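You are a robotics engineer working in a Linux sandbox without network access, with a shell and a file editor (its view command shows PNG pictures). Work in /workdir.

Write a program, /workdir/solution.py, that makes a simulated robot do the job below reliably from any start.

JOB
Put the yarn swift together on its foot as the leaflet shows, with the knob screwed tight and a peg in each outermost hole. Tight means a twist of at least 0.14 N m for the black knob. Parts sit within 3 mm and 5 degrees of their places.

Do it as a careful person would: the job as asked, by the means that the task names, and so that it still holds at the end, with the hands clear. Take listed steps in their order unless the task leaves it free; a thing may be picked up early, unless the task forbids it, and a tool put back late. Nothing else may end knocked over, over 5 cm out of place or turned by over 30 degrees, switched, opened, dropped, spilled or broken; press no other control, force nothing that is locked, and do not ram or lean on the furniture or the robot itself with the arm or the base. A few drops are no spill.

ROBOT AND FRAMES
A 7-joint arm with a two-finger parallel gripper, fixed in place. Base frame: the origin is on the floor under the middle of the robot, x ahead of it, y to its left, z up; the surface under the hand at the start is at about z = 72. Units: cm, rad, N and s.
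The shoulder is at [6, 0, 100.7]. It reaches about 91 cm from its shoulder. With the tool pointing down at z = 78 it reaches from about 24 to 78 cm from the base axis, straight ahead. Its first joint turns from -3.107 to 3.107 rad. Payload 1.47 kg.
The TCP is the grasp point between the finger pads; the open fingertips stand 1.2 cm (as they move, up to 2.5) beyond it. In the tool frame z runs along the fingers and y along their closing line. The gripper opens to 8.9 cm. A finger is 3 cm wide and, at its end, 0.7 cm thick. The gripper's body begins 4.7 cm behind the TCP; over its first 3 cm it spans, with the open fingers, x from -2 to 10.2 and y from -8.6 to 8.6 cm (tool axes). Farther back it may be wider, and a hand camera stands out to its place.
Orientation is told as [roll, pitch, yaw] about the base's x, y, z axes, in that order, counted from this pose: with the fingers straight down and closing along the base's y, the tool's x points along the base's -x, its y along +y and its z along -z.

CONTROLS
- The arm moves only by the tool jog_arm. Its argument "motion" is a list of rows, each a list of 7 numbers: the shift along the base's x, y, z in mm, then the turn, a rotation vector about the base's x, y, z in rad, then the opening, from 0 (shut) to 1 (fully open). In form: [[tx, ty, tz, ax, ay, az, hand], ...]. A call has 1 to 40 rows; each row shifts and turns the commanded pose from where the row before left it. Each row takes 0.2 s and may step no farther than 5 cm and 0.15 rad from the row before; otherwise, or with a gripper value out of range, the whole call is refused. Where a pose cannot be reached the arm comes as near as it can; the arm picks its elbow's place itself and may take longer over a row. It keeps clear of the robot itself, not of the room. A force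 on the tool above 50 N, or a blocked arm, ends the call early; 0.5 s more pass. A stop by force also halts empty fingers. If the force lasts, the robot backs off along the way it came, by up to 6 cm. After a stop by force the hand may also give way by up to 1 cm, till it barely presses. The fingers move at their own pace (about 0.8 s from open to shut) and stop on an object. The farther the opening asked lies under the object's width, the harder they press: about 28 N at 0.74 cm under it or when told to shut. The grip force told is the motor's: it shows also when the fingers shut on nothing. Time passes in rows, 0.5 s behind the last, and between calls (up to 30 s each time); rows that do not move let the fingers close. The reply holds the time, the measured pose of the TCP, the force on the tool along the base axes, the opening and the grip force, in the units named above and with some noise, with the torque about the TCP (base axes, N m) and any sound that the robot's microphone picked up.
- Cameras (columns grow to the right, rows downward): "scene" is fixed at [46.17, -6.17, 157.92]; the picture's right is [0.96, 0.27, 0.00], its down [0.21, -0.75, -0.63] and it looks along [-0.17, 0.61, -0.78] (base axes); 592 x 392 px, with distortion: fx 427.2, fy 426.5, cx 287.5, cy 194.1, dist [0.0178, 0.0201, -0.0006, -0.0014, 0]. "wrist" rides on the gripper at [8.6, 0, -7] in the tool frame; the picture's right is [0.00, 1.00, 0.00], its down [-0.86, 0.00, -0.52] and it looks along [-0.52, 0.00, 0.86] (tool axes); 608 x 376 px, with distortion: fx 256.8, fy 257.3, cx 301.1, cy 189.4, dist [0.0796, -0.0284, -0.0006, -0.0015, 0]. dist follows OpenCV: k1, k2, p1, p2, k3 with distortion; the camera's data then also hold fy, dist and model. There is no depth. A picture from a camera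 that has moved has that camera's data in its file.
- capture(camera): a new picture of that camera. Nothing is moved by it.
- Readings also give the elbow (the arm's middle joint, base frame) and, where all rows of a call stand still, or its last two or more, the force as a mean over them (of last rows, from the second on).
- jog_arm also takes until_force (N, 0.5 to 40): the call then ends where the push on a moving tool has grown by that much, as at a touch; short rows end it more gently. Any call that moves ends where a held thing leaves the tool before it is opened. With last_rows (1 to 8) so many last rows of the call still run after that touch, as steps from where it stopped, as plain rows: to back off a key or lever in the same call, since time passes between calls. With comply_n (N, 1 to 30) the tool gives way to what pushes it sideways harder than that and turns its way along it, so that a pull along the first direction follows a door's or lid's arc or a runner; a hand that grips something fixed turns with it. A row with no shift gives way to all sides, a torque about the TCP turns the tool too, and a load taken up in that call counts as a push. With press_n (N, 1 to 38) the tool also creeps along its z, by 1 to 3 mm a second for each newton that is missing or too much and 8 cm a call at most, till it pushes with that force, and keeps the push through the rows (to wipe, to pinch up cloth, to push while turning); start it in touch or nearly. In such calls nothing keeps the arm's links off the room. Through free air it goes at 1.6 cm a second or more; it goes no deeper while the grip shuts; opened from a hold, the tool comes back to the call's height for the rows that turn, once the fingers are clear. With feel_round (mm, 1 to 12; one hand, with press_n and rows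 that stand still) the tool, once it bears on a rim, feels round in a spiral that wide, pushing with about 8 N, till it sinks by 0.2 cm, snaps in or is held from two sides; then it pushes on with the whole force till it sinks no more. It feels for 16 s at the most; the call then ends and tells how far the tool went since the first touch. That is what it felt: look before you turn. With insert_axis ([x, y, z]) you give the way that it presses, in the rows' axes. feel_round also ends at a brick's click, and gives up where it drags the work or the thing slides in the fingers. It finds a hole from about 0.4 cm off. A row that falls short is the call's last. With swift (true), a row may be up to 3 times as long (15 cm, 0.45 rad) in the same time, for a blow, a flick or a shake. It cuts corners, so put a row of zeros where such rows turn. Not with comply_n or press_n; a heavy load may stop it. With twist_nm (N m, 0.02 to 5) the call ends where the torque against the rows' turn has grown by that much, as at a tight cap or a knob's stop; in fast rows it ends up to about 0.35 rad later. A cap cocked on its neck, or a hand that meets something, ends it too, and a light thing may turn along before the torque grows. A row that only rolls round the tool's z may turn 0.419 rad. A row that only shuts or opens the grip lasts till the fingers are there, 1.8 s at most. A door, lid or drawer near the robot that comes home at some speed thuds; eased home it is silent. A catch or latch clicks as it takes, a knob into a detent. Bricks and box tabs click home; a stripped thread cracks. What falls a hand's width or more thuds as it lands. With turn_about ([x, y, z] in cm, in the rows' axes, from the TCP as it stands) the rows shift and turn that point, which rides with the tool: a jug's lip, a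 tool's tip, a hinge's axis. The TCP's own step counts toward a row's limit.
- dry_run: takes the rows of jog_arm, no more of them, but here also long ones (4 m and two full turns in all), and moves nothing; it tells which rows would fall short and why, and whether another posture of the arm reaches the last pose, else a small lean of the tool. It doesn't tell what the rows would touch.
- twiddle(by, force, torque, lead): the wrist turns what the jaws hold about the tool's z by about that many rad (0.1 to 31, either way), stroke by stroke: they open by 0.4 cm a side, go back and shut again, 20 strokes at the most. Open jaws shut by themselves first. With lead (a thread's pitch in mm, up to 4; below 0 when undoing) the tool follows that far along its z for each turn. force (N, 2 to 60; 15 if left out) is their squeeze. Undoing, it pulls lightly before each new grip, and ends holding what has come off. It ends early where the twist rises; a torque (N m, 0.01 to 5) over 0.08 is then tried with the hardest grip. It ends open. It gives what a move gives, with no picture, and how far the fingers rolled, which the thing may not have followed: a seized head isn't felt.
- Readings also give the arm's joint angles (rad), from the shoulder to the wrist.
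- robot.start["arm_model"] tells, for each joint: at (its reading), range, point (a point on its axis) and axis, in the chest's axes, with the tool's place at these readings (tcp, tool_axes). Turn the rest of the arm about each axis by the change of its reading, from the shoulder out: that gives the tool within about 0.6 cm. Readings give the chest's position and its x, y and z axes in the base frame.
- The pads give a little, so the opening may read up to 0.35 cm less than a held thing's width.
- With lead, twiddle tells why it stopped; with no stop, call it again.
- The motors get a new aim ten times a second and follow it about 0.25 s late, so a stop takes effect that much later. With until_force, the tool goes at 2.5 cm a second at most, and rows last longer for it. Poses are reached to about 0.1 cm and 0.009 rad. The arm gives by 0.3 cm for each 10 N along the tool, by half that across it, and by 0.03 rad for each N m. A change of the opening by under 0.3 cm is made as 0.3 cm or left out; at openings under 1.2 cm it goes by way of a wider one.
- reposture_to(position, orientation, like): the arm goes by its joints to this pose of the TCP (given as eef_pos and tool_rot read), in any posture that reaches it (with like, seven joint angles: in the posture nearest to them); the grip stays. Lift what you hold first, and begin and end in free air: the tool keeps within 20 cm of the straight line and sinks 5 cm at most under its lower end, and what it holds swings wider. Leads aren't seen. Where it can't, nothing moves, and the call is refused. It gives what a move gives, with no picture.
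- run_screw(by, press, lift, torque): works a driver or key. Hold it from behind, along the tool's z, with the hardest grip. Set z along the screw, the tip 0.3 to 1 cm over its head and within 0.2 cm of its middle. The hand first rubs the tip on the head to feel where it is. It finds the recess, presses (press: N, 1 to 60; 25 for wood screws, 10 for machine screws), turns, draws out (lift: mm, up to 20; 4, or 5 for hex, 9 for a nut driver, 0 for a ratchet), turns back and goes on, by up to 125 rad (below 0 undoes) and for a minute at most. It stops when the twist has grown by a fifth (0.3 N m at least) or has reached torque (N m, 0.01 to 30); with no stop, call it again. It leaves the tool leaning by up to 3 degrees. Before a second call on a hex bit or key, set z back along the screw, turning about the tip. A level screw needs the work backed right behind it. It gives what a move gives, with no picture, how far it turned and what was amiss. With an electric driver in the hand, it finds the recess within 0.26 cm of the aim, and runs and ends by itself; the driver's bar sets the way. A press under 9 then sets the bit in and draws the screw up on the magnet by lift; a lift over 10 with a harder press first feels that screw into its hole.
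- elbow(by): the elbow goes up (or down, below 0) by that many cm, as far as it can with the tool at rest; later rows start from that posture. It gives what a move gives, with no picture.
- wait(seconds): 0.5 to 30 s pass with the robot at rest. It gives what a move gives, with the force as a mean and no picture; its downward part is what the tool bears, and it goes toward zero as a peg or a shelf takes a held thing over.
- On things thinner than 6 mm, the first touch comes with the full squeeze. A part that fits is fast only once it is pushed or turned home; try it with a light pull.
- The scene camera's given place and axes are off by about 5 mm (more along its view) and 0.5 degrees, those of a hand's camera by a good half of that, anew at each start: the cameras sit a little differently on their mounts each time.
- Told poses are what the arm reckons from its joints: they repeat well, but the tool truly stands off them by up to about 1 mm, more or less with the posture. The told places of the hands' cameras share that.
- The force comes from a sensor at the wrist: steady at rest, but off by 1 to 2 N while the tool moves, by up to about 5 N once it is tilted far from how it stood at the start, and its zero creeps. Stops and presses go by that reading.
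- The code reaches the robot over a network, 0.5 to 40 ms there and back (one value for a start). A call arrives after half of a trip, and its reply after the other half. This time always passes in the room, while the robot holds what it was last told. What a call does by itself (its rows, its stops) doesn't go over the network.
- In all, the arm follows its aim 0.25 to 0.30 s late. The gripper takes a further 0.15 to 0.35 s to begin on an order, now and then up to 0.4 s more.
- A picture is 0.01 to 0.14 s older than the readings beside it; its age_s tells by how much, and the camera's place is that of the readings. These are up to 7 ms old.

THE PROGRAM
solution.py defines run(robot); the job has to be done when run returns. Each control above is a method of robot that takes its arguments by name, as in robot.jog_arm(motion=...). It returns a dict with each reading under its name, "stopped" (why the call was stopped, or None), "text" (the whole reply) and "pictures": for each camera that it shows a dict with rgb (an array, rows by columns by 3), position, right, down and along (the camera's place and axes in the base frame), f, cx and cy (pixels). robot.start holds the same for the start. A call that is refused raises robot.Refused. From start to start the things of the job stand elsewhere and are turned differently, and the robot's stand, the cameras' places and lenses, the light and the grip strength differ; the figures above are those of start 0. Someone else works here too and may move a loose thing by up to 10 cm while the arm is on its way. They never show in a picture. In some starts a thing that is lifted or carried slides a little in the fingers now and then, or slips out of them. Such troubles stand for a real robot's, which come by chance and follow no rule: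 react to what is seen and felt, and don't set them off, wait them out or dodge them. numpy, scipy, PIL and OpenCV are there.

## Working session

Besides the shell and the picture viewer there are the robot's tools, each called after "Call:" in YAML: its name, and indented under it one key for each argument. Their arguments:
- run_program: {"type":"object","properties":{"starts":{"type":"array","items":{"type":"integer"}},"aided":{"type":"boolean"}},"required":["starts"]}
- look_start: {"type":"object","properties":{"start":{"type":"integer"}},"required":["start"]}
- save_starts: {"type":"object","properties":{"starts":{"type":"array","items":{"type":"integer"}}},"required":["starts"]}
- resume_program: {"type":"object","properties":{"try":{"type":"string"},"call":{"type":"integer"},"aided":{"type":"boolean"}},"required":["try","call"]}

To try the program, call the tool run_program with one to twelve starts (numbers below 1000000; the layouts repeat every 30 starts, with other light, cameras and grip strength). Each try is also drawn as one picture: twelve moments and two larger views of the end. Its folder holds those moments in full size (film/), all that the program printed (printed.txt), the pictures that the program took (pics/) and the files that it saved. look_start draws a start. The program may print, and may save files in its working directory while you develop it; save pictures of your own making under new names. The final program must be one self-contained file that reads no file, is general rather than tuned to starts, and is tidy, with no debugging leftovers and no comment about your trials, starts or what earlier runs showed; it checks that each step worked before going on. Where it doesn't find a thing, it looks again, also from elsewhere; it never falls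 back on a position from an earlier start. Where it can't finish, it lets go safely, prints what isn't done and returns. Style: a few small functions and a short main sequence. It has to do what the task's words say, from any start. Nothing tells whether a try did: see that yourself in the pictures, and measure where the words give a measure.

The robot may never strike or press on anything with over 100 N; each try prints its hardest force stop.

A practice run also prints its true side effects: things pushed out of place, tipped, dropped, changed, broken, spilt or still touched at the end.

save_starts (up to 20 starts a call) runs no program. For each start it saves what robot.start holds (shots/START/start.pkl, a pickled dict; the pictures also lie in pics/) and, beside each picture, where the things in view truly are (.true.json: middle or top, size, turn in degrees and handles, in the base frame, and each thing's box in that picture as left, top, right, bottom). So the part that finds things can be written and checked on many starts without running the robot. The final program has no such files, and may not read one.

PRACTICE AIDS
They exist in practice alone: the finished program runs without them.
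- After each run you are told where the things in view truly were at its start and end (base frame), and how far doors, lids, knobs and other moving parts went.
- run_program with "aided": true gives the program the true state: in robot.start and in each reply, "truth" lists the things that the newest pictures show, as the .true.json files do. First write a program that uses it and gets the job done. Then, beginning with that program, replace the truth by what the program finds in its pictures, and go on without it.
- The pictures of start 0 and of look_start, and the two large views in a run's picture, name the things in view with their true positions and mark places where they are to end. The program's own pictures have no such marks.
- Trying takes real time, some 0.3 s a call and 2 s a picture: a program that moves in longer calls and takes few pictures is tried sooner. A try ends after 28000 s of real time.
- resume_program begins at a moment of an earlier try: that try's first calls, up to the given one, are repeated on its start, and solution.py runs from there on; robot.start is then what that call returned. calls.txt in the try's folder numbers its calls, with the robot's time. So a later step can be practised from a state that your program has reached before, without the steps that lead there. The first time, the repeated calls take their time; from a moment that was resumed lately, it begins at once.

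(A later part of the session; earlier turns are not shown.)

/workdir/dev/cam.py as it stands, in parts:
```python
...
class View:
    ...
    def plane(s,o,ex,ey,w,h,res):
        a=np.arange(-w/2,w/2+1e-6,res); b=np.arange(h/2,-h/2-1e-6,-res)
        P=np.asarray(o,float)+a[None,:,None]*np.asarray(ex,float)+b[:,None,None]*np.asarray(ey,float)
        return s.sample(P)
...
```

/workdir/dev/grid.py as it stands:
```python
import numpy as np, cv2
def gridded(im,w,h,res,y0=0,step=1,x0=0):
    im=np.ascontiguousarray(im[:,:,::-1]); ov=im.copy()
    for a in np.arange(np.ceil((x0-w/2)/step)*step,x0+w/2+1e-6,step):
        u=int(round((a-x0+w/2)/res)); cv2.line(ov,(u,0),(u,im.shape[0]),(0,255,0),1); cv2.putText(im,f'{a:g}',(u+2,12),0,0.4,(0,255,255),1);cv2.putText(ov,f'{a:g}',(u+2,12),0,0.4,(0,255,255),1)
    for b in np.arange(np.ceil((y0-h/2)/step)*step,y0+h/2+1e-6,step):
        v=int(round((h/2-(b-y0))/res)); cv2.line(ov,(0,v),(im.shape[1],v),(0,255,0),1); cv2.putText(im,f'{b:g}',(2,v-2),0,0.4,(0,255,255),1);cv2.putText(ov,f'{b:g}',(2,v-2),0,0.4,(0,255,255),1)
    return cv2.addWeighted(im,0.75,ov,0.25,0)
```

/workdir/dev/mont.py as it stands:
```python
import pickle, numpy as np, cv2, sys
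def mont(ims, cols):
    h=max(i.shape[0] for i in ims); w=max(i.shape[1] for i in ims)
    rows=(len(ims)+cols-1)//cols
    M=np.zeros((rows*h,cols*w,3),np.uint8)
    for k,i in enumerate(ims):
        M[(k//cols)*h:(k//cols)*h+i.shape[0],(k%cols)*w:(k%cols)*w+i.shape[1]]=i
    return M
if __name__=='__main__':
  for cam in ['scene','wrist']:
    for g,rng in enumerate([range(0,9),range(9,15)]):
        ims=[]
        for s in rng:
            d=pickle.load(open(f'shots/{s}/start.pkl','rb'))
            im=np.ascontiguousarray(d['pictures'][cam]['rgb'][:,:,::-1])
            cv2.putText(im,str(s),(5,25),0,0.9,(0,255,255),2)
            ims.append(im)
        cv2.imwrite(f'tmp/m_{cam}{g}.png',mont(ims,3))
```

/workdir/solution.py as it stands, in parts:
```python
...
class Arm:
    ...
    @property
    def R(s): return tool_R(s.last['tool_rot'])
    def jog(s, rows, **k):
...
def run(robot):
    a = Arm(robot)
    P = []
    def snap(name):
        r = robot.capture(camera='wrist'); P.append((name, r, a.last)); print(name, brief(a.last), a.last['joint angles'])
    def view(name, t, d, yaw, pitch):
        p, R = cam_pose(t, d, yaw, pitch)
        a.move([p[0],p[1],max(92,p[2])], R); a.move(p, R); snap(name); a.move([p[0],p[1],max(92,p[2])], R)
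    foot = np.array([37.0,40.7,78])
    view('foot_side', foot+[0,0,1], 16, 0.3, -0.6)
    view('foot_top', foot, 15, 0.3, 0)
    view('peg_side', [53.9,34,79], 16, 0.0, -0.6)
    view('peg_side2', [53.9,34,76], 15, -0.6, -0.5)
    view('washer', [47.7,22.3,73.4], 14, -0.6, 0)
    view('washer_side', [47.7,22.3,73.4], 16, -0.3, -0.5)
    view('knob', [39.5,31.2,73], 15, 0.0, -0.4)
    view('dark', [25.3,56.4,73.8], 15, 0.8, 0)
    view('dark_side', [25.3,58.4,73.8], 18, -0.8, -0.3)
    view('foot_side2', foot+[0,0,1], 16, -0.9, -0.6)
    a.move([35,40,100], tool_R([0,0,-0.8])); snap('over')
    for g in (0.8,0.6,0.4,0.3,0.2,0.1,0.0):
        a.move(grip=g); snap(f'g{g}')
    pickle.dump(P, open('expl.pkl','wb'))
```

View /workdir/tmp/a.png

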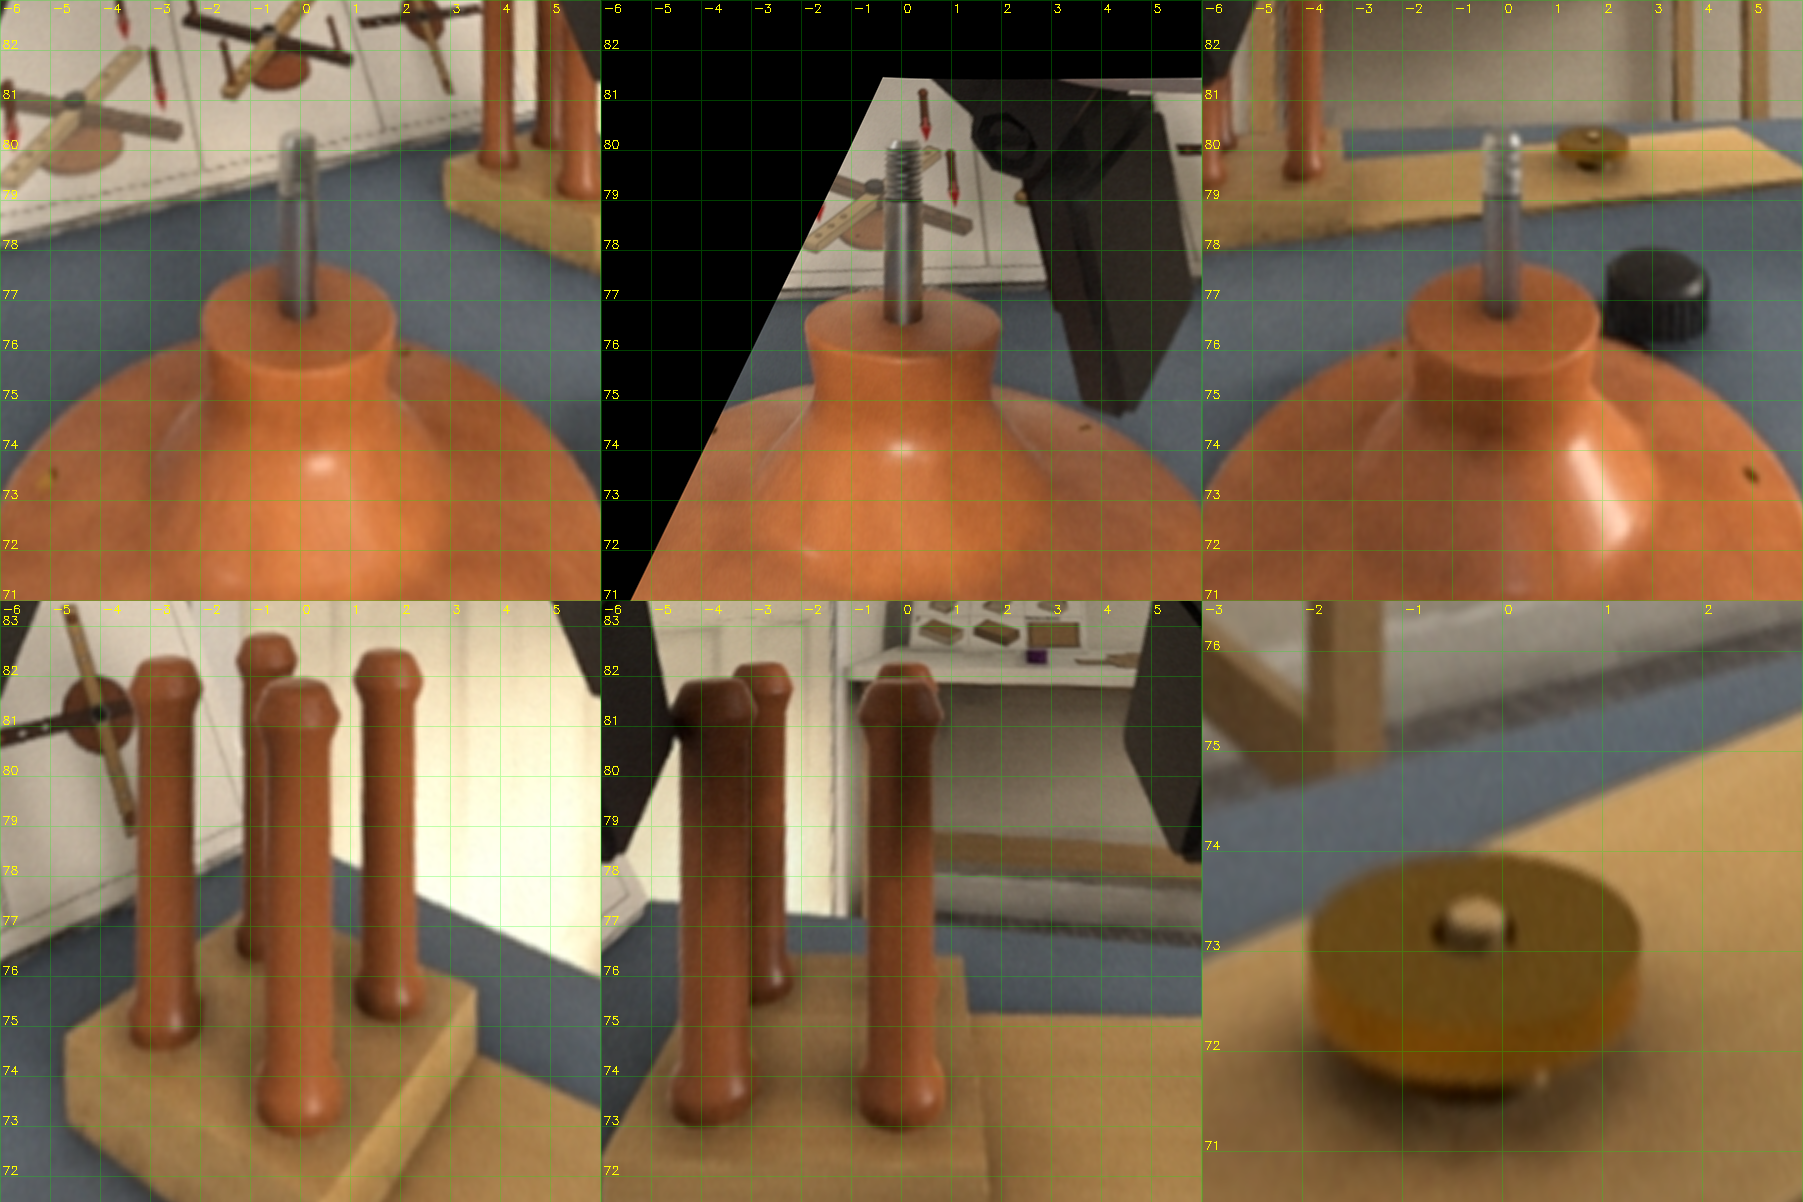

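View /workdir/tmp/b.png

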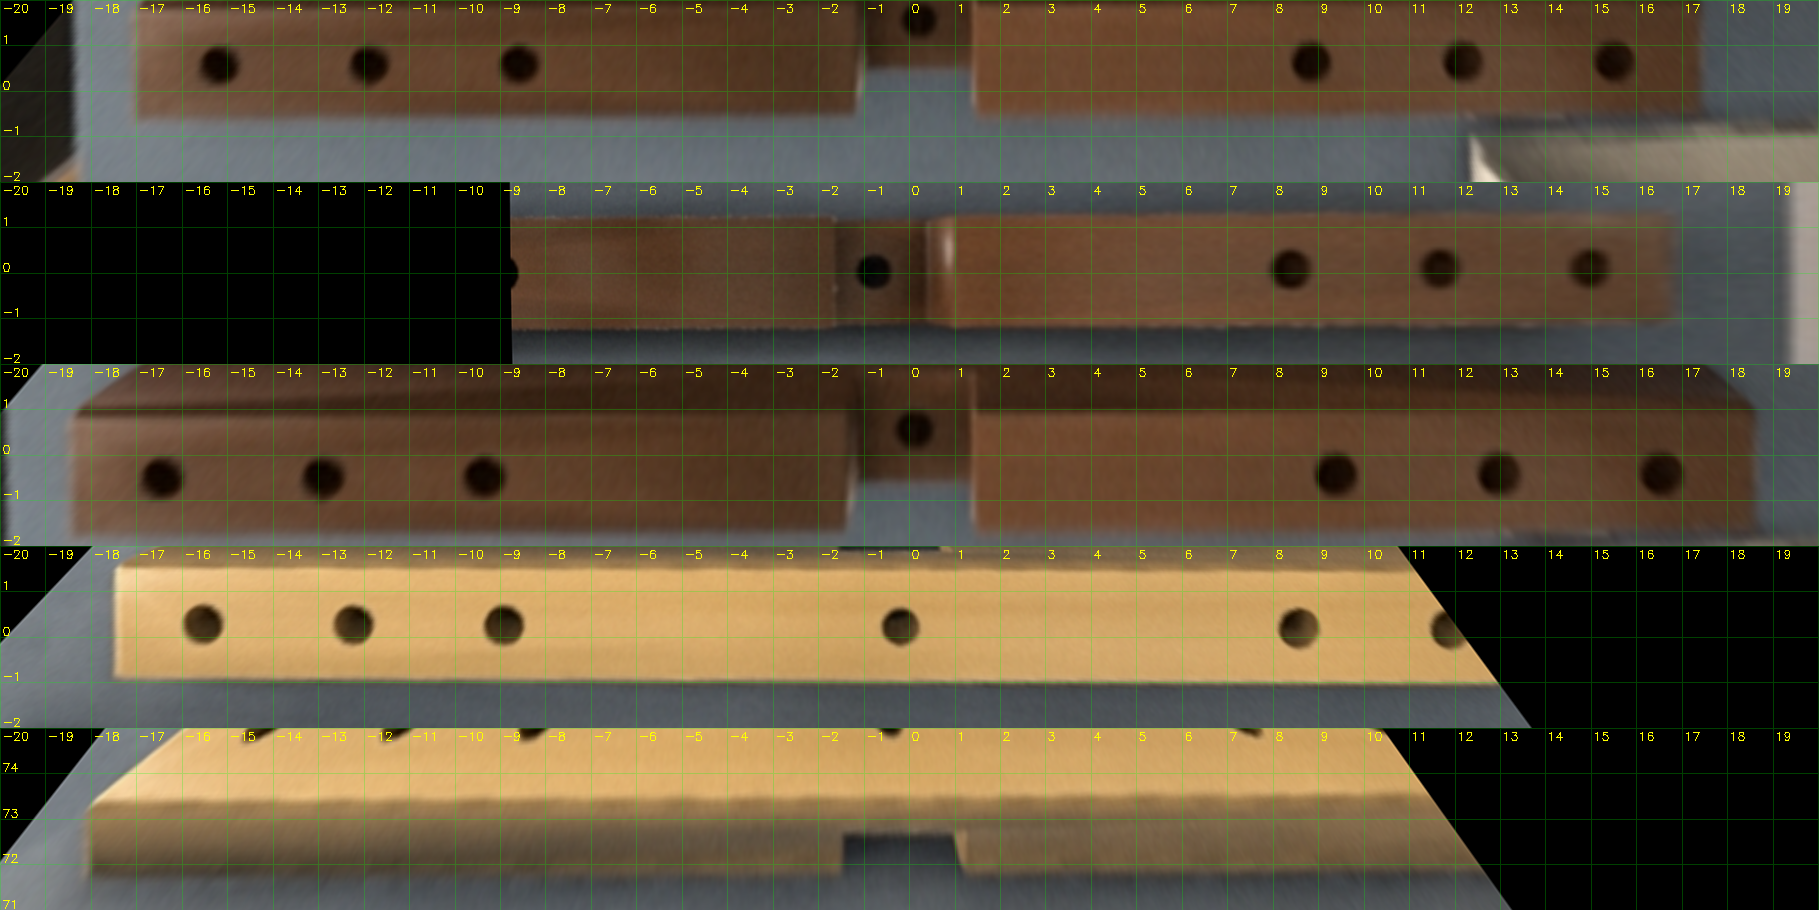

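```bash
cd /workdir; python3 - <<'E'
import sys; sys.path.insert(0,'dev')
from mont import *; from cam import *
ims=[]
for s in range(15):
    d=pickle.load(open(f'shots/{s}/start.pkl','rb'))
    w=d['pictures']['wrist']; print(s,w['f'],w['fy'],w['cx'],w['cy'],w['dist'],d['pictures']['scene']['f'])
    v=View(d['pictures']['scene'])
    im=np.ascontiguousarray(v.plane([45,52,73],[1,0,0],[0,1,0],110,110,0.3)[:,:,::-1]); cv2.putText(im,str(s),(5,25),0,0.9,(0,255,255),2); ims.append(im)
cv2.imwrite('tmp/a.png',mont(ims,5))
E
```

```text
0 256.8 257.3 301.1 189.4 [ 0.0796 -0.0284 -0.0006 -0.0015  0.    ] 427.2
1 256.8 257.3 301.1 189.4 [ 0.0796 -0.0284 -0.0006 -0.0015  0.    ] 516.9
2 256.8 257.3 301.1 189.4 [ 0.0796 -0.0284 -0.0006 -0.0015  0.    ] 450.7
3 256.8 257.3 301.1 189.4 [ 0.0796 -0.0284 -0.0006 -0.0015  0.    ] 523.1
4 256.8 257.3 301.1 189.4 [ 0.0796 -0.0284 -0.0006 -0.0015  0.    ] 535.0
5 256.8 257.3 301.1 189.4 [ 0.0796 -0.0284 -0.0006 -0.0015  0.    ] 535.0
6 256.8 257.3 301.1 189.4 [ 0.0796 -0.0284 -0.0006 -0.0015  0.    ] 535.0
7 256.8 257.3 301.1 189.4 [ 0.0796 -0.0284 -0.0006 -0.0015  0.    ] 515.5
8 256.8 257.3 301.1 189.4 [ 0.0796 -0.0284 -0.0006 -0.0015  0.    ] 475.9
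9 256.8 257.3 301.1 189.4 [ 0.0796 -0.0284 -0.0006 -0.0015  0.    ] 525.1
10 256.8 257.3 301.1 189.4 [ 0.0796 -0.0284 -0.0006 -0.0015  0.    ] 489.3
11 256.8 257.3 301.1 189.4 [ 0.0796 -0.0284 -0.0006 -0.0015  0.    ] 527.3
12 256.8 257.3 301.1 189.4 [ 0.0796 -0.0284 -0.0006 -0.0015  0.    ] 464.2
13 256.8 257.3 301.1 189.4 [ 0.0796 -0.0284 -0.0006 -0.0015  0.    ] 506.0
14 256.8 257.3 301.1 189.4 [ 0.0796 -0.0284 -0.0006 -0.0015  0.    ] 458.9
```

View /workdir/tmp/a.png

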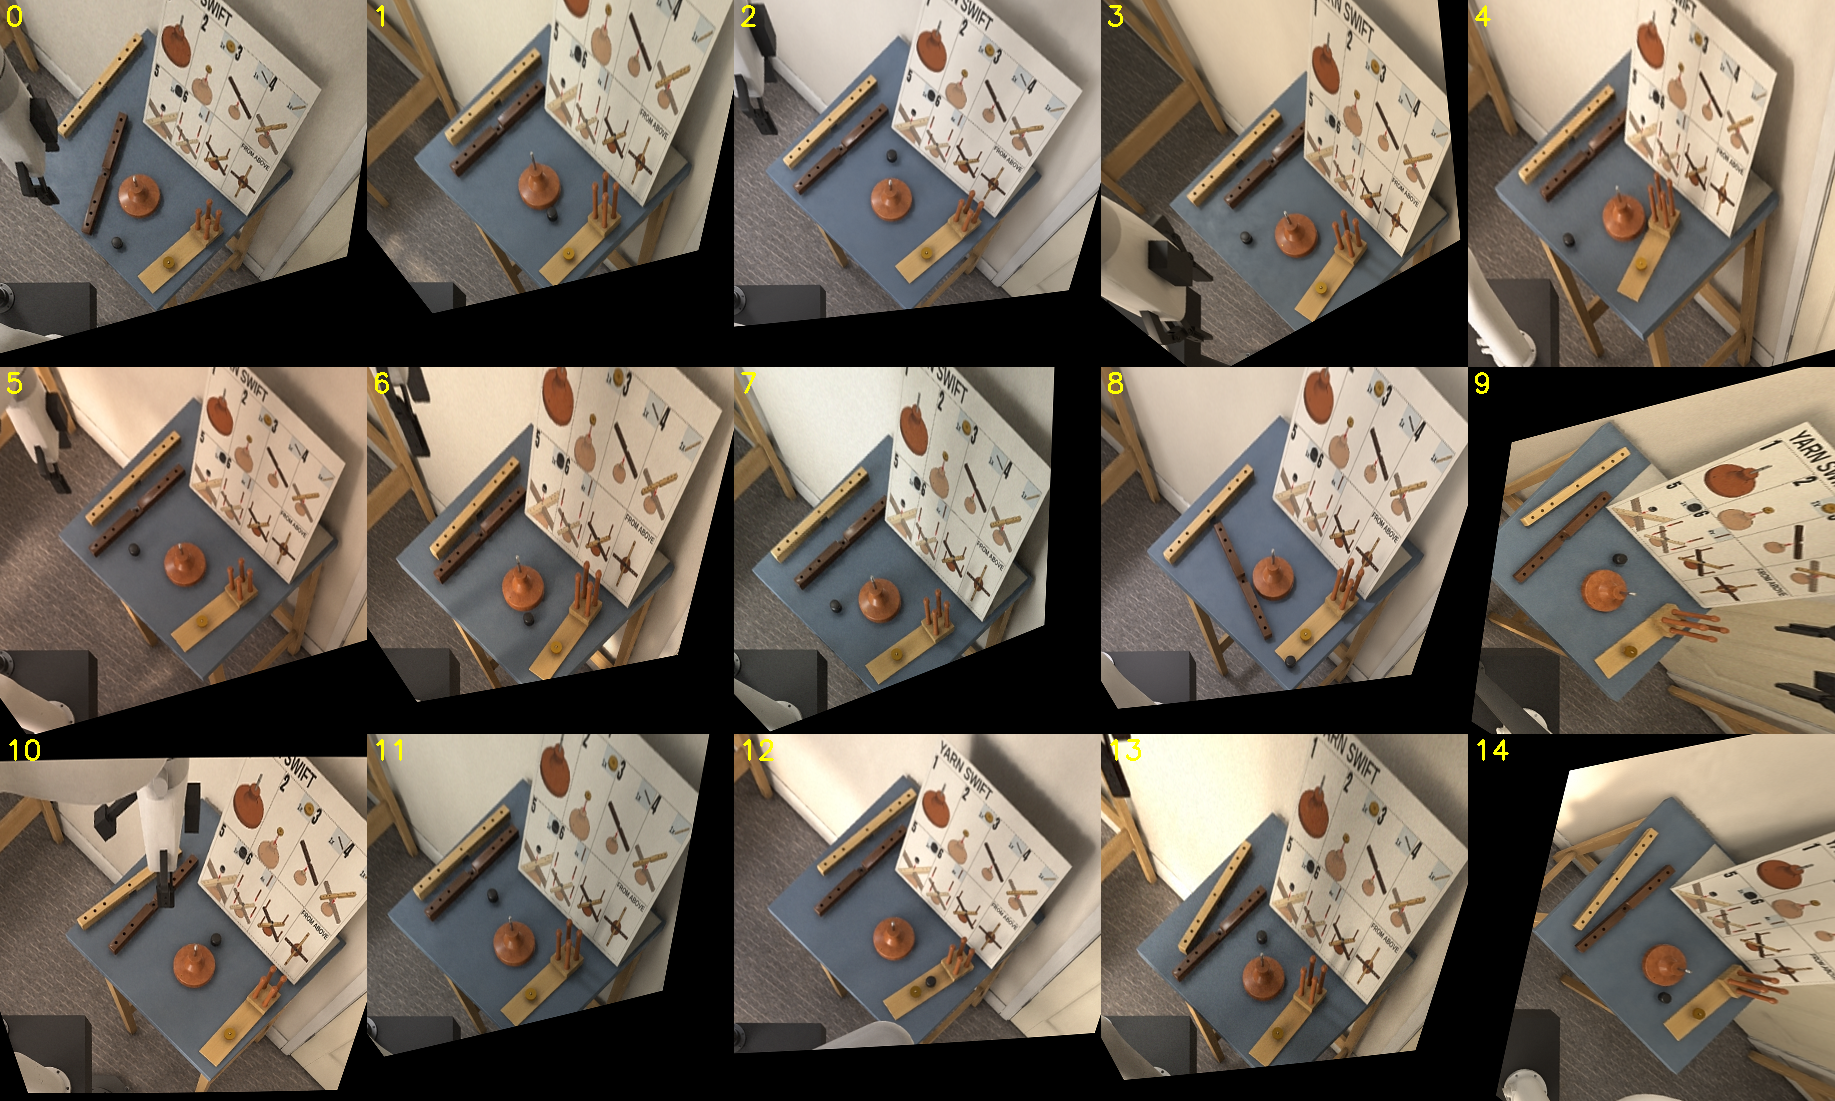

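```bash
cd /workdir; cat > dev/base.py <<'E'
import numpy as np, cv2, pickle
from scipy.spatial.transform import Rotation as Rot
R0 = np.diag([-1.0, 1.0, -1.0])
SH=np.array([6,0,100.7])
def tool_R(rpy):
    return Rot.from_euler('xyz', rpy).as_matrix() @ R0
def ori(yaw, lean=0): return tool_R([0,lean,yaw])
def az(p): return np.arctan2(p[1],p[0]-6)
def reach(p,R):
    z=R[:,2]; d=np.array(p)-24.7*z-SH; h=d@z
    return np.hypot(h,np.linalg.norm(d-h*z)-7.6)
def wrap(yaw,p):
    c=az(p)-np.pi
    return c+(yaw-c+np.pi)%(2*np.pi)-np.pi
class Arm:
    def __init__(s, robot):
        s.r = robot; s.last = robot.start; s.grip = min(1.0, robot.start['gripper_width']/8.88)
    @property
    def p(s): return np.array(s.last['eef_pos'], float)
    @property
    def R(s): return tool_R(s.last['tool_rot'])
    def jog(s, rows, **k):
        s.last = s.r.jog_arm(motion=[[float(v) for v in r] for r in rows], **k)
        return s.last
    def shift(s,d,n=1,still=0,**k):
        return s.jog([[*(np.array(d,float)*10/n),0,0,0,s.grip]]*n+[[0]*6+[s.grip]]*still,**k)
    def width(s,w,n=2):
        s.grip=w/8.88
        return s.jog([[0]*6+[s.grip]]*n)
    def move(s, p, yaw, lean=0, width=None, step=4.0, turn=0.13, still=2, **k):
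        if width is not None: s.grip = width/8.88
        p=np.array(p,float); p0=s.p; r,l0,y0=s.last['tool_rot']; y0=wrap(y0,p0); yaw=wrap(yaw,p)
        n = int(max(1, np.ceil(np.linalg.norm(p-p0)/step), np.ceil(np.hypot(yaw-y0,lean-l0)/turn)))
        rows=[];Rp=s.R
        for i in range(1,n+1):
            t=i/n; Rn=tool_R([r*(1-t),l0+(lean-l0)*t,y0+(yaw-y0)*t])
            rows.append([*((p-p0)*10/n),*Rot.from_matrix(Rn@Rp.T).as_rotvec(),s.grip]); Rp=Rn
        rows+=[[0]*6+[s.grip]]*still
        for i in range(0, len(rows), 40):
            r = s.jog(rows[i:i+40], **k)
            if r['stopped']: break
        return r
def brief(r):
    return ' '.join(f"{k}={r.get(k)}" for k in ['clock','eef_pos','tool_rot','contact_force','wrist_torque','gripper_width','finger_force','stopped'])
E
cat dev/base.py dev/cam.py > solution.py; cat >> solution.py <<'E'
def run(robot):
    a = Arm(robot); P = []; T={}
    def note(r):
        for t in r.get('truth',[]): T.setdefault(t['name'],{})[tuple(np.round(np.array(t['centre'])/2))]=t
    def snap(name):
        r = robot.capture(camera='wrist'); P.append((name, r, a.last)); note(r); print(name, a.last['eef_pos'], a.last['tool_rot'], a.last['joint angles'],a.last['stopped'])
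    note(robot.start); P.append(('start',robot.start,robot.start))
    v=View(robot.start['pictures']['scene'])
    im=v.plane([45,45,73.5],[1,0,0],[0,1,0],50,50,0.25).astype(np.float32)+5
    o=np.clip(np.log(im[...,0]/im[...,1]),0,0.7)*(im[...,0]>60)
    k=cv2.getStructuringElement(cv2.MORPH_ELLIPSE,(49,49)).astype(np.float32)
    i,j=np.unravel_index(cv2.filter2D(o,-1,k).argmax(),o.shape); F=np.array([20+j*.25,70-i*.25,77]); print('foot',F)
    def u(y): return np.array([np.cos(y),np.sin(y),0])
    def go(p,yaw,lean=0,zs=92):
        while reach(p,ori(yaw,lean))>63 and lean<0.7: lean+=0.05
        if a.p[2]<zs-1: a.move([a.p[0],a.p[1],zs],a.last['tool_rot'][2],a.last['tool_rot'][1],still=0)
        if p[2]<zs-1: a.move([p[0],p[1],zs],yaw,lean,still=0)
        a.move(p,yaw,lean)
    b=np.radians(45)
    p=F+2*u(b)+4*u(b+np.pi/2); p[2]=108
    a.last=robot.reposture_to(position=list(p),orientation=[0,0,b-np.pi],like=[az(p),0.3,0,1.4,0,1.1,0]); print(a.last['text']); a.shift([0,0,0],2); snap('survey0')
    p=F+22*u(b+np.pi/2)-5*u(b); p[2]=106; go(p,b-np.pi/2); snap('survey1')
    p=F-8*u(b+np.pi/2)-2*u(b); p[2]=106; go(p,b+np.pi/2); snap('survey2')
    one=lambda n: np.array(list(T[n].values())[-1]['centre'])
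    for n in ['dark swift arm','pale swift arm']:
        c=one(n); y=np.radians(list(T[n].values())[-1]['yaw']+90)
        if u(y)@u(az(c))<0: y+=np.pi
        p=c-6*u(y); p[2]=90; go(p,y+np.pi,zs=95); snap(n+'0')
        p=c-3.5*u(y); p[2]=83; go(p,y+np.pi,zs=84); snap(n+'1')
        if n[0]=='d':
            p=c-6*u(y); p[2]=92; go(p,y+np.pi/2,zs=92); snap(n+'2')
            go(p,y-np.pi/2,zs=92); snap(n+'3')
    for i,y in enumerate([b-np.pi/2,b-np.pi,b+np.pi/2]):
        go([F[0],F[1],86],y,zs=90); snap(f'foot{i}')
    c=one('black knob'); go([c[0],c[1],86],az(c)+np.pi,zs=90); snap('knob')
    c=one('brass washer'); go([c[0],c[1],82],az(c)+np.pi,zs=90); snap('washer')
    c=np.mean([t['centre'] for t in T['swift peg'].values()],0)
    go([c[0],c[1],90],az(c)+np.pi,0.0); snap('pegs0')
    p=c-5*u(az(c)); p[2]=90; go(p,az(c)+np.pi/2); snap('pegs1')
    go(p,az(c)-0.6); snap('pegs2')
    pickle.dump((P,T), open('expl.pkl','wb'))
E
```

```text
(no output)
```

Call:
run_program:
  starts: [0,3,14]
  aided: true

```text
start 0: the program ran to its end; ended at 84 s after 55 calls; force stops 0; side effects: none; picture: runs/006_start0/film.png
truly, at the start (base frame, cm): brass washer middle [39.5, 27.6, 73.4], turned -49.0 degrees; dark swift arm middle [20.6, 54.2, 72.9], turned -18.0 degrees; pale swift arm middle [19.4, 80.5, 72.9], turned -40.0 degrees; swift peg middle [53.5, 37.2, 77.5], turned -49.0 degrees; swift peg middle [51.0, 40.1, 77.5], turned -49.0 degrees; swift peg middle [50.6, 34.7, 77.5], turned -49.0 degrees; swift peg middle [48.1, 37.6, 77.5], turned -49.0 degrees; black knob middle [24.1, 33.7, 73.0], turned 82.0 degrees; peg board middle [42.9, 30.5, 73.0], turned -49.0 degrees
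truly, at the end (base frame, cm): brass washer middle [39.5, 27.6, 73.4], turned -49.0 degrees; dark swift arm middle [20.6, 54.2, 72.9], turned -18.0 degrees; pale swift arm middle [19.4, 80.5, 72.9], turned -40.0 degrees; swift peg middle [53.5, 37.2, 77.5], turned -49.0 degrees; swift peg middle [51.0, 40.1, 77.5], turned -49.0 degrees; swift peg middle [50.6, 34.7, 77.5], turned -49.0 degrees; swift peg middle [48.1, 37.6, 77.5], turned -49.0 degrees; black knob middle [24.1, 33.7, 73.0], turned 82.0 degrees; peg board middle [42.9, 30.5, 73.0], turned -49.0 degrees; leaflet middle [53.8, 63.0, 85.3], turned -43.0 degrees
truly, parts that move: light switch rocker turns from -7 (shut) to 7 (open) degrees: 7 at the start, 7 to 7 on the way, 7 at the end
foot [31.75 47.75 77.  ]
clock: 3.4
eef_pos: [30.38, 52.02, 107.96]
tool_rot: [0.002, 0.0, -2.358]
contact_force: [0.0, 0.1, -0.1]
wrist_torque: [-0.01, -0.01, 0.02]
gripper_width: 8.88
finger_force: 0.1
joint angles: [1.129, 0.363, 0.003, 1.246, -0.002, 1.532, 0.351]
elbow: [12.49, 13.91, 126.2]
chest position: [0.01, 0.01, 100.68]
chest axes: [[1.0, 0.0, 0.0], [0.0, 1.0, -0.0001], [0.0, 0.0001, 1.0]]
survey0 [30.38, 52.0, 107.99] [0.0, 0.0, -2.356] [1.129, 0.361, 0.005, 1.248, -0.002, 1.531, 0.349] None
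survey1 [12.68, 59.8, 106.05] [0.002, -0.003, -0.792] [1.248, 0.49, 0.325, 1.136, -0.155, 1.538, -0.808] None
survey2 [35.88, 40.78, 106.02] [-0.005, 0.004, 2.367] [1.002, 0.086, -0.065, 1.674, 0.002, 1.377, 1.712] None
dark swift arm0 [18.75, 48.45, 89.99] [-0.004, 0.0, -1.885] [1.253, 0.175, 0.061, 2.028, -0.009, 0.937, 0.063] None
dark swift arm1 [19.53, 50.92, 83.04] [-0.004, 0.0, -1.885] [1.248, 0.361, 0.066, 1.99, -0.028, 0.791, 0.073] None
dark swift arm2 [18.84, 48.62, 92.02] [0.0, -0.002, 2.834] [1.321, 0.155, -0.009, 1.991, 0.003, 0.995, 1.618] None
dark swift arm3 [18.87, 48.3, 91.97] [0.005, -0.002, -0.318] [1.141, 0.147, 0.178, 2.009, -0.035, 0.984, -1.487] None
pale swift arm0 [15.54, 75.8, 90.13] [-0.004, 0.403, -2.272] [1.611, 0.918, -0.204, 0.997, -0.093, 0.911, 0.688] None
pale swift arm1 [17.09, 77.91, 83.0] [0.007, 0.452, -2.259] [1.592, 1.089, -0.215, 0.92, -0.115, 0.782, 0.712] None
foot0 [31.79, 47.74, 86.04] [0.0, 0.0, -0.787] [0.967, 0.361, 0.12, 1.894, -0.054, 0.89, -1.243] None
foot1 [31.68, 47.68, 85.96] [-0.002, 0.005, -2.36] [1.098, 0.354, -0.024, 1.906, 0.012, 0.878, 0.286] None
foot2 [31.79, 47.7, 85.98] [0.002, -0.002, 2.36] [1.278, 0.367, -0.223, 1.894, 0.105, 0.894, 1.785] None
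knob [24.16, 33.74, 85.99] [0.0, 0.002, -2.066] [1.288, -0.126, -0.211, 2.513, -0.038, 0.749, 0.031] None
washer [39.49, 27.66, 81.97] [-0.002, 0.0, -2.452] [1.033, 0.133, -0.342, 2.361, 0.073, 0.656, -0.054] None
pegs0 [50.8, 37.35, 90.02] [-0.002, 0.0, -2.442] [1.007, 0.464, -0.377, 1.651, 0.192, 1.063, -0.127] None
pegs1 [46.98, 34.25, 89.98] [0.002, 0.002, 2.267] [1.269, 0.339, -0.634, 1.88, 0.234, 0.998, 1.408] None
pegs2 [46.95, 34.19, 90.06] [0.0, -0.002, 0.093] [0.819, 0.276, -0.134, 1.89, 0.042, 0.976, -2.567] None

start 3: the program ran to its end; ended at 82 s after 55 calls; force stops 0; side effects: none; picture: runs/006_start3/film.png
truly, at the start (base frame, cm): brass washer middle [56.1, 21.0, 73.4], turned -35.0 degrees; dark swift arm middle [41.2, 59.3, 72.9], turned -46.0 degrees; pale swift arm middle [30.3, 60.2, 72.9], turned -45.0 degrees; swift peg middle [67.5, 33.6, 77.5], turned -35.0 degrees; swift peg middle [64.4, 35.9, 77.5], turned -35.0 degrees; swift peg middle [65.3, 30.6, 77.5], turned -35.0 degrees; swift peg middle [62.2, 32.8, 77.5], turned -35.0 degrees; black knob middle [33.6, 36.2, 73.0], turned -106.0 degrees
truly, at the end (base frame, cm): brass washer middle [56.1, 21.0, 73.4], turned -35.0 degrees; dark swift arm middle [41.2, 59.3, 72.9], turned -46.0 degrees; pale swift arm middle [30.3, 60.2, 72.9], turned -45.0 degrees; swift peg middle [67.5, 33.6, 77.5], turned -35.0 degrees; swift peg middle [64.4, 35.9, 77.5], turned -35.0 degrees; swift peg middle [65.3, 30.6, 77.5], turned -35.0 degrees; swift peg middle [62.2, 32.8, 77.5], turned -35.0 degrees; black knob middle [33.6, 36.2, 73.0], turned -106.0 degrees; peg board middle [58.7, 24.7, 73.0], turned -35.0 degrees; leaflet middle [72.1, 52.7,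 85.3], turned -45.0 degrees
foot [48.75 35.75 77.  ]
clock: 3.7
eef_pos: [47.32, 40.03, 107.96]
tool_rot: [0.005, 0.0, -2.358]
contact_force: [0.2, -0.2, 0.0]
wrist_torque: [0.04, 0.02, 0.0]
gripper_width: 8.89
finger_force: 0.0
joint angles: [0.771, 0.368, 0.002, 1.239, -0.005, 1.536, -0.012]
elbow: [17.1, 10.8, 126.1]
chest position: [0.02, -0.01, 100.7]
chest axes: [[1.0, 0.0, 0.0], [0.0, 1.0, 0.0], [0.0, 0.0, 1.0]]
survey0 [47.31, 40.0, 107.99] [0.005, 0.0, -2.356] [0.771, 0.367, 0.0, 1.241, -0.005, 1.534, -0.014] None
survey1 [29.68, 47.77, 106.01] [-0.004, -0.003, -0.785] [0.85, 0.201, 0.298, 1.536, -0.061, 1.417, -1.203] None
survey2 [52.89, 28.81, 106.08] [0.0, 0.005, 2.353] [0.641, 0.253, -0.103, 1.456, 0.021, 1.433, 1.325] None
dark swift arm0 [36.9, 55.15, 90.03] [0.002, 0.003, -2.372] [0.922, 0.62, 0.194, 1.381, -0.127, 1.15, 0.361] None
dark swift arm1 [38.67, 56.89, 82.97] [0.002, 0.003, -2.372] [0.929, 0.787, 0.178, 1.307, -0.148, 1.058, 0.36] None
dark swift arm2 [36.86, 55.15, 91.85] [0.0, -0.004, 2.344] [1.105, 0.6, -0.065, 1.347, 0.044, 1.194, 1.834] None
dark swift arm3 [36.87, 55.23, 92.19] [0.0, 0.002, -0.805] [0.726, 0.651, 0.483, 1.33, -0.302, 1.232, -1.112] None
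pale swift arm0 [25.96, 55.99, 89.99] [-0.002, 0.002, -2.356] [0.993, 0.49, 0.291, 1.599, -0.154, 1.073, 0.538] None
pale swift arm1 [27.81, 57.77, 82.98] [0.004, -0.005, -2.355] [1.028, 0.658, 0.234, 1.534, -0.173, 0.976, 0.525] None
foot0 [48.73, 35.8, 85.95] [-0.007, -0.003, -0.784] [0.358, 0.436, 0.386, 1.817, -0.204, 0.934, -1.524] None
foot1 [48.75, 35.75, 85.99] [0.0, -0.005, -2.351] [0.534, 0.412, 0.183, 1.822, -0.093, 0.92, -0.033] None
foot2 [48.76, 35.76, 86.0] [-0.002, -0.002, 2.358] [0.709, 0.403, -0.014, 1.829, 0.009, 0.909, 1.475] None
knob [33.61, 36.15, 86.06] [-0.003, -0.002, -2.224] [0.686, 0.103, 0.234, 2.251, -0.028, 0.792, 0.021] None
washer [56.13, 20.94, 82.0] [0.002, 0.004, -2.742] [0.454, 0.424, -0.063, 1.927, 0.033, 0.787, -0.026] None
pegs0 [64.79, 33.16, 89.97] [-0.005, 0.001, -2.619] [0.511, 0.808, 0.002, 1.058, 0.003, 1.274, -0.01] None
pegs1 [60.46, 30.77, 89.98] [0.004, -0.003, 2.082] [0.733, 0.613, -0.302, 1.41, 0.19, 1.15, 1.464] None
pegs2 [60.54, 30.84, 90.01] [-0.004, 0.003, -0.082] [0.236, 0.628, 0.387, 1.401, -0.244, 1.162, -2.407] None

start 14: the program ran to its end; ended at 80 s after 55 calls; force stops 0; side effects: none; picture: runs/006_start14/film.png
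truly, at the start (base frame, cm): brass washer middle [58.3, 22.7, 73.4], turned -49.0 degrees; dark swift arm middle [36.1, 54.1, 72.9], turned -48.0 degrees; pale swift arm middle [33.0, 63.0, 72.9], turned -38.0 degrees; swift peg middle [72.4, 32.2, 77.5], turned -49.0 degrees; swift peg middle [69.9, 35.1, 77.5], turned -49.0 degrees; swift peg middle [69.5, 29.8, 77.5], turned -49.0 degrees; swift peg middle [67.0, 32.7, 77.5], turned -49.0 degrees; black knob middle [48.4, 27.3, 73.0], turned -102.0 degrees
truly, at the end (base frame, cm): brass washer middle [58.3, 22.7, 73.4], turned -49.0 degrees; dark swift arm middle [36.1, 54.1, 72.9], turned -48.0 degrees; pale swift arm middle [33.0, 63.0, 72.9], turned -38.0 degrees; swift peg middle [72.4, 32.2, 77.5], turned -49.0 degrees; swift peg middle [69.9, 35.1, 77.5], turned -49.0 degrees; swift peg middle [69.5, 29.8, 77.5], turned -49.0 degrees; swift peg middle [67.0, 32.7, 77.5], turned -49.0 degrees; black knob middle [48.4, 27.3, 73.0], turned -102.0 degrees; peg board middle [61.7, 25.6, 73.0], turned -49.0 degrees; leaflet middle [71.9, 52.2, 85.3], turned -45.0 degrees
foot [48.25 38.   77.  ]
clock: 3.5
eef_pos: [46.85, 42.24, 107.95]
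tool_rot: [0.003, -0.002, -2.36]
contact_force: [-0.1, 0.0, 0.1]
wrist_torque: [0.01, -0.01, 0.0]
gripper_width: 8.88
finger_force: 0.0
joint angles: [0.792, 0.426, 0.016, 1.155, -0.01, 1.562, 0.024]
elbow: [17.79, 12.11, 125.2]
chest position: [0.02, 0.01, 100.7]
chest axes: [[1.0, 0.0001, 0.0], [-0.0001, 1.0, 0.0], [0.0, 0.0, 1.0]]
survey0 [46.83, 42.26, 107.97] [0.002, 0.0, -2.353] [0.791, 0.424, 0.019, 1.157, -0.009, 1.56, 0.019] None
survey1 [29.18, 50.06, 106.04] [0.002, 0.002, -0.791] [0.864, 0.269, 0.328, 1.449, -0.086, 1.436, -1.159] None
survey2 [52.46, 30.81, 106.08] [-0.003, -0.003, 2.358] [0.67, 0.279, -0.105, 1.421, 0.033, 1.44, 1.347] None
dark swift arm0 [31.64, 50.07, 89.93] [-0.002, 0.005, -2.409] [0.946, 0.372, 0.173, 1.765, -0.073, 1.007, 0.414] None
dark swift arm1 [33.52, 51.7, 83.05] [0.0, -0.002, -2.409] [0.948, 0.543, 0.157, 1.712, -0.103, 0.899, 0.415] None
dark swift arm2 [31.66, 50.13, 92.12] [-0.003, -0.002, 2.304] [1.117, 0.347, -0.023, 1.726, 0.01, 1.065, 1.929] None
dark swift arm3 [31.66, 50.16, 92.11] [0.003, 0.007, -0.839] [0.761, 0.37, 0.387, 1.726, -0.15, 1.07, -1.105] None
pale swift arm0 [29.26, 58.24, 90.02] [0.0, -0.003, -2.232] [1.075, 0.602, 0.157, 1.403, -0.096, 1.147, 0.335] None
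pale swift arm1 [30.9, 60.23, 82.98] [0.005, 0.007, -2.239] [1.082, 0.766, 0.141, 1.34, -0.122, 1.04, 0.346] None
foot0 [48.33, 37.89, 86.04] [-0.003, 0.0, -0.784] [0.447, 0.461, 0.326, 1.768, -0.176, 0.944, -1.511] None
foot1 [48.21, 37.98, 85.95] [0.002, 0.002, -2.353] [0.663, 0.436, 0.079, 1.782, -0.044, 0.923, -0.028] None
foot2 [48.24, 37.95, 85.92] [0.0, 0.0, 2.361] [0.836, 0.44, -0.119, 1.778, 0.061, 0.927, 1.471] None
knob [48.34, 27.25, 85.96] [0.002, 0.0, -2.575] [0.574, 0.244, -0.002, 2.061, -0.002, 0.836, 0.007] None
washer [58.29, 22.65, 82.0] [-0.004, 0.005, -2.73] [0.492, 0.503, -0.096, 1.806, 0.066, 0.829, -0.049] None
pegs0 [69.68, 32.4, 89.91] [-0.001, 0.101, -2.669] [0.496, 0.908, -0.052, 0.911, 0.047, 1.222, -0.021] None
pegs1 [65.21, 30.14, 90.02] [-0.002, 0.004, 2.042] [0.679, 0.778, -0.344, 1.145, 0.248, 1.255, 1.452] None
pegs2 [65.25, 30.19, 89.95] [-0.006, 0.007, -0.126] [0.244, 0.803, 0.387, 1.115, -0.288, 1.283, -2.409] None
```

```bash
cd /workdir; sed -i 's/^def run(robot):/def print(*a): pass\ndef run(robot):/' solution.py
```

```text
(no output)
```

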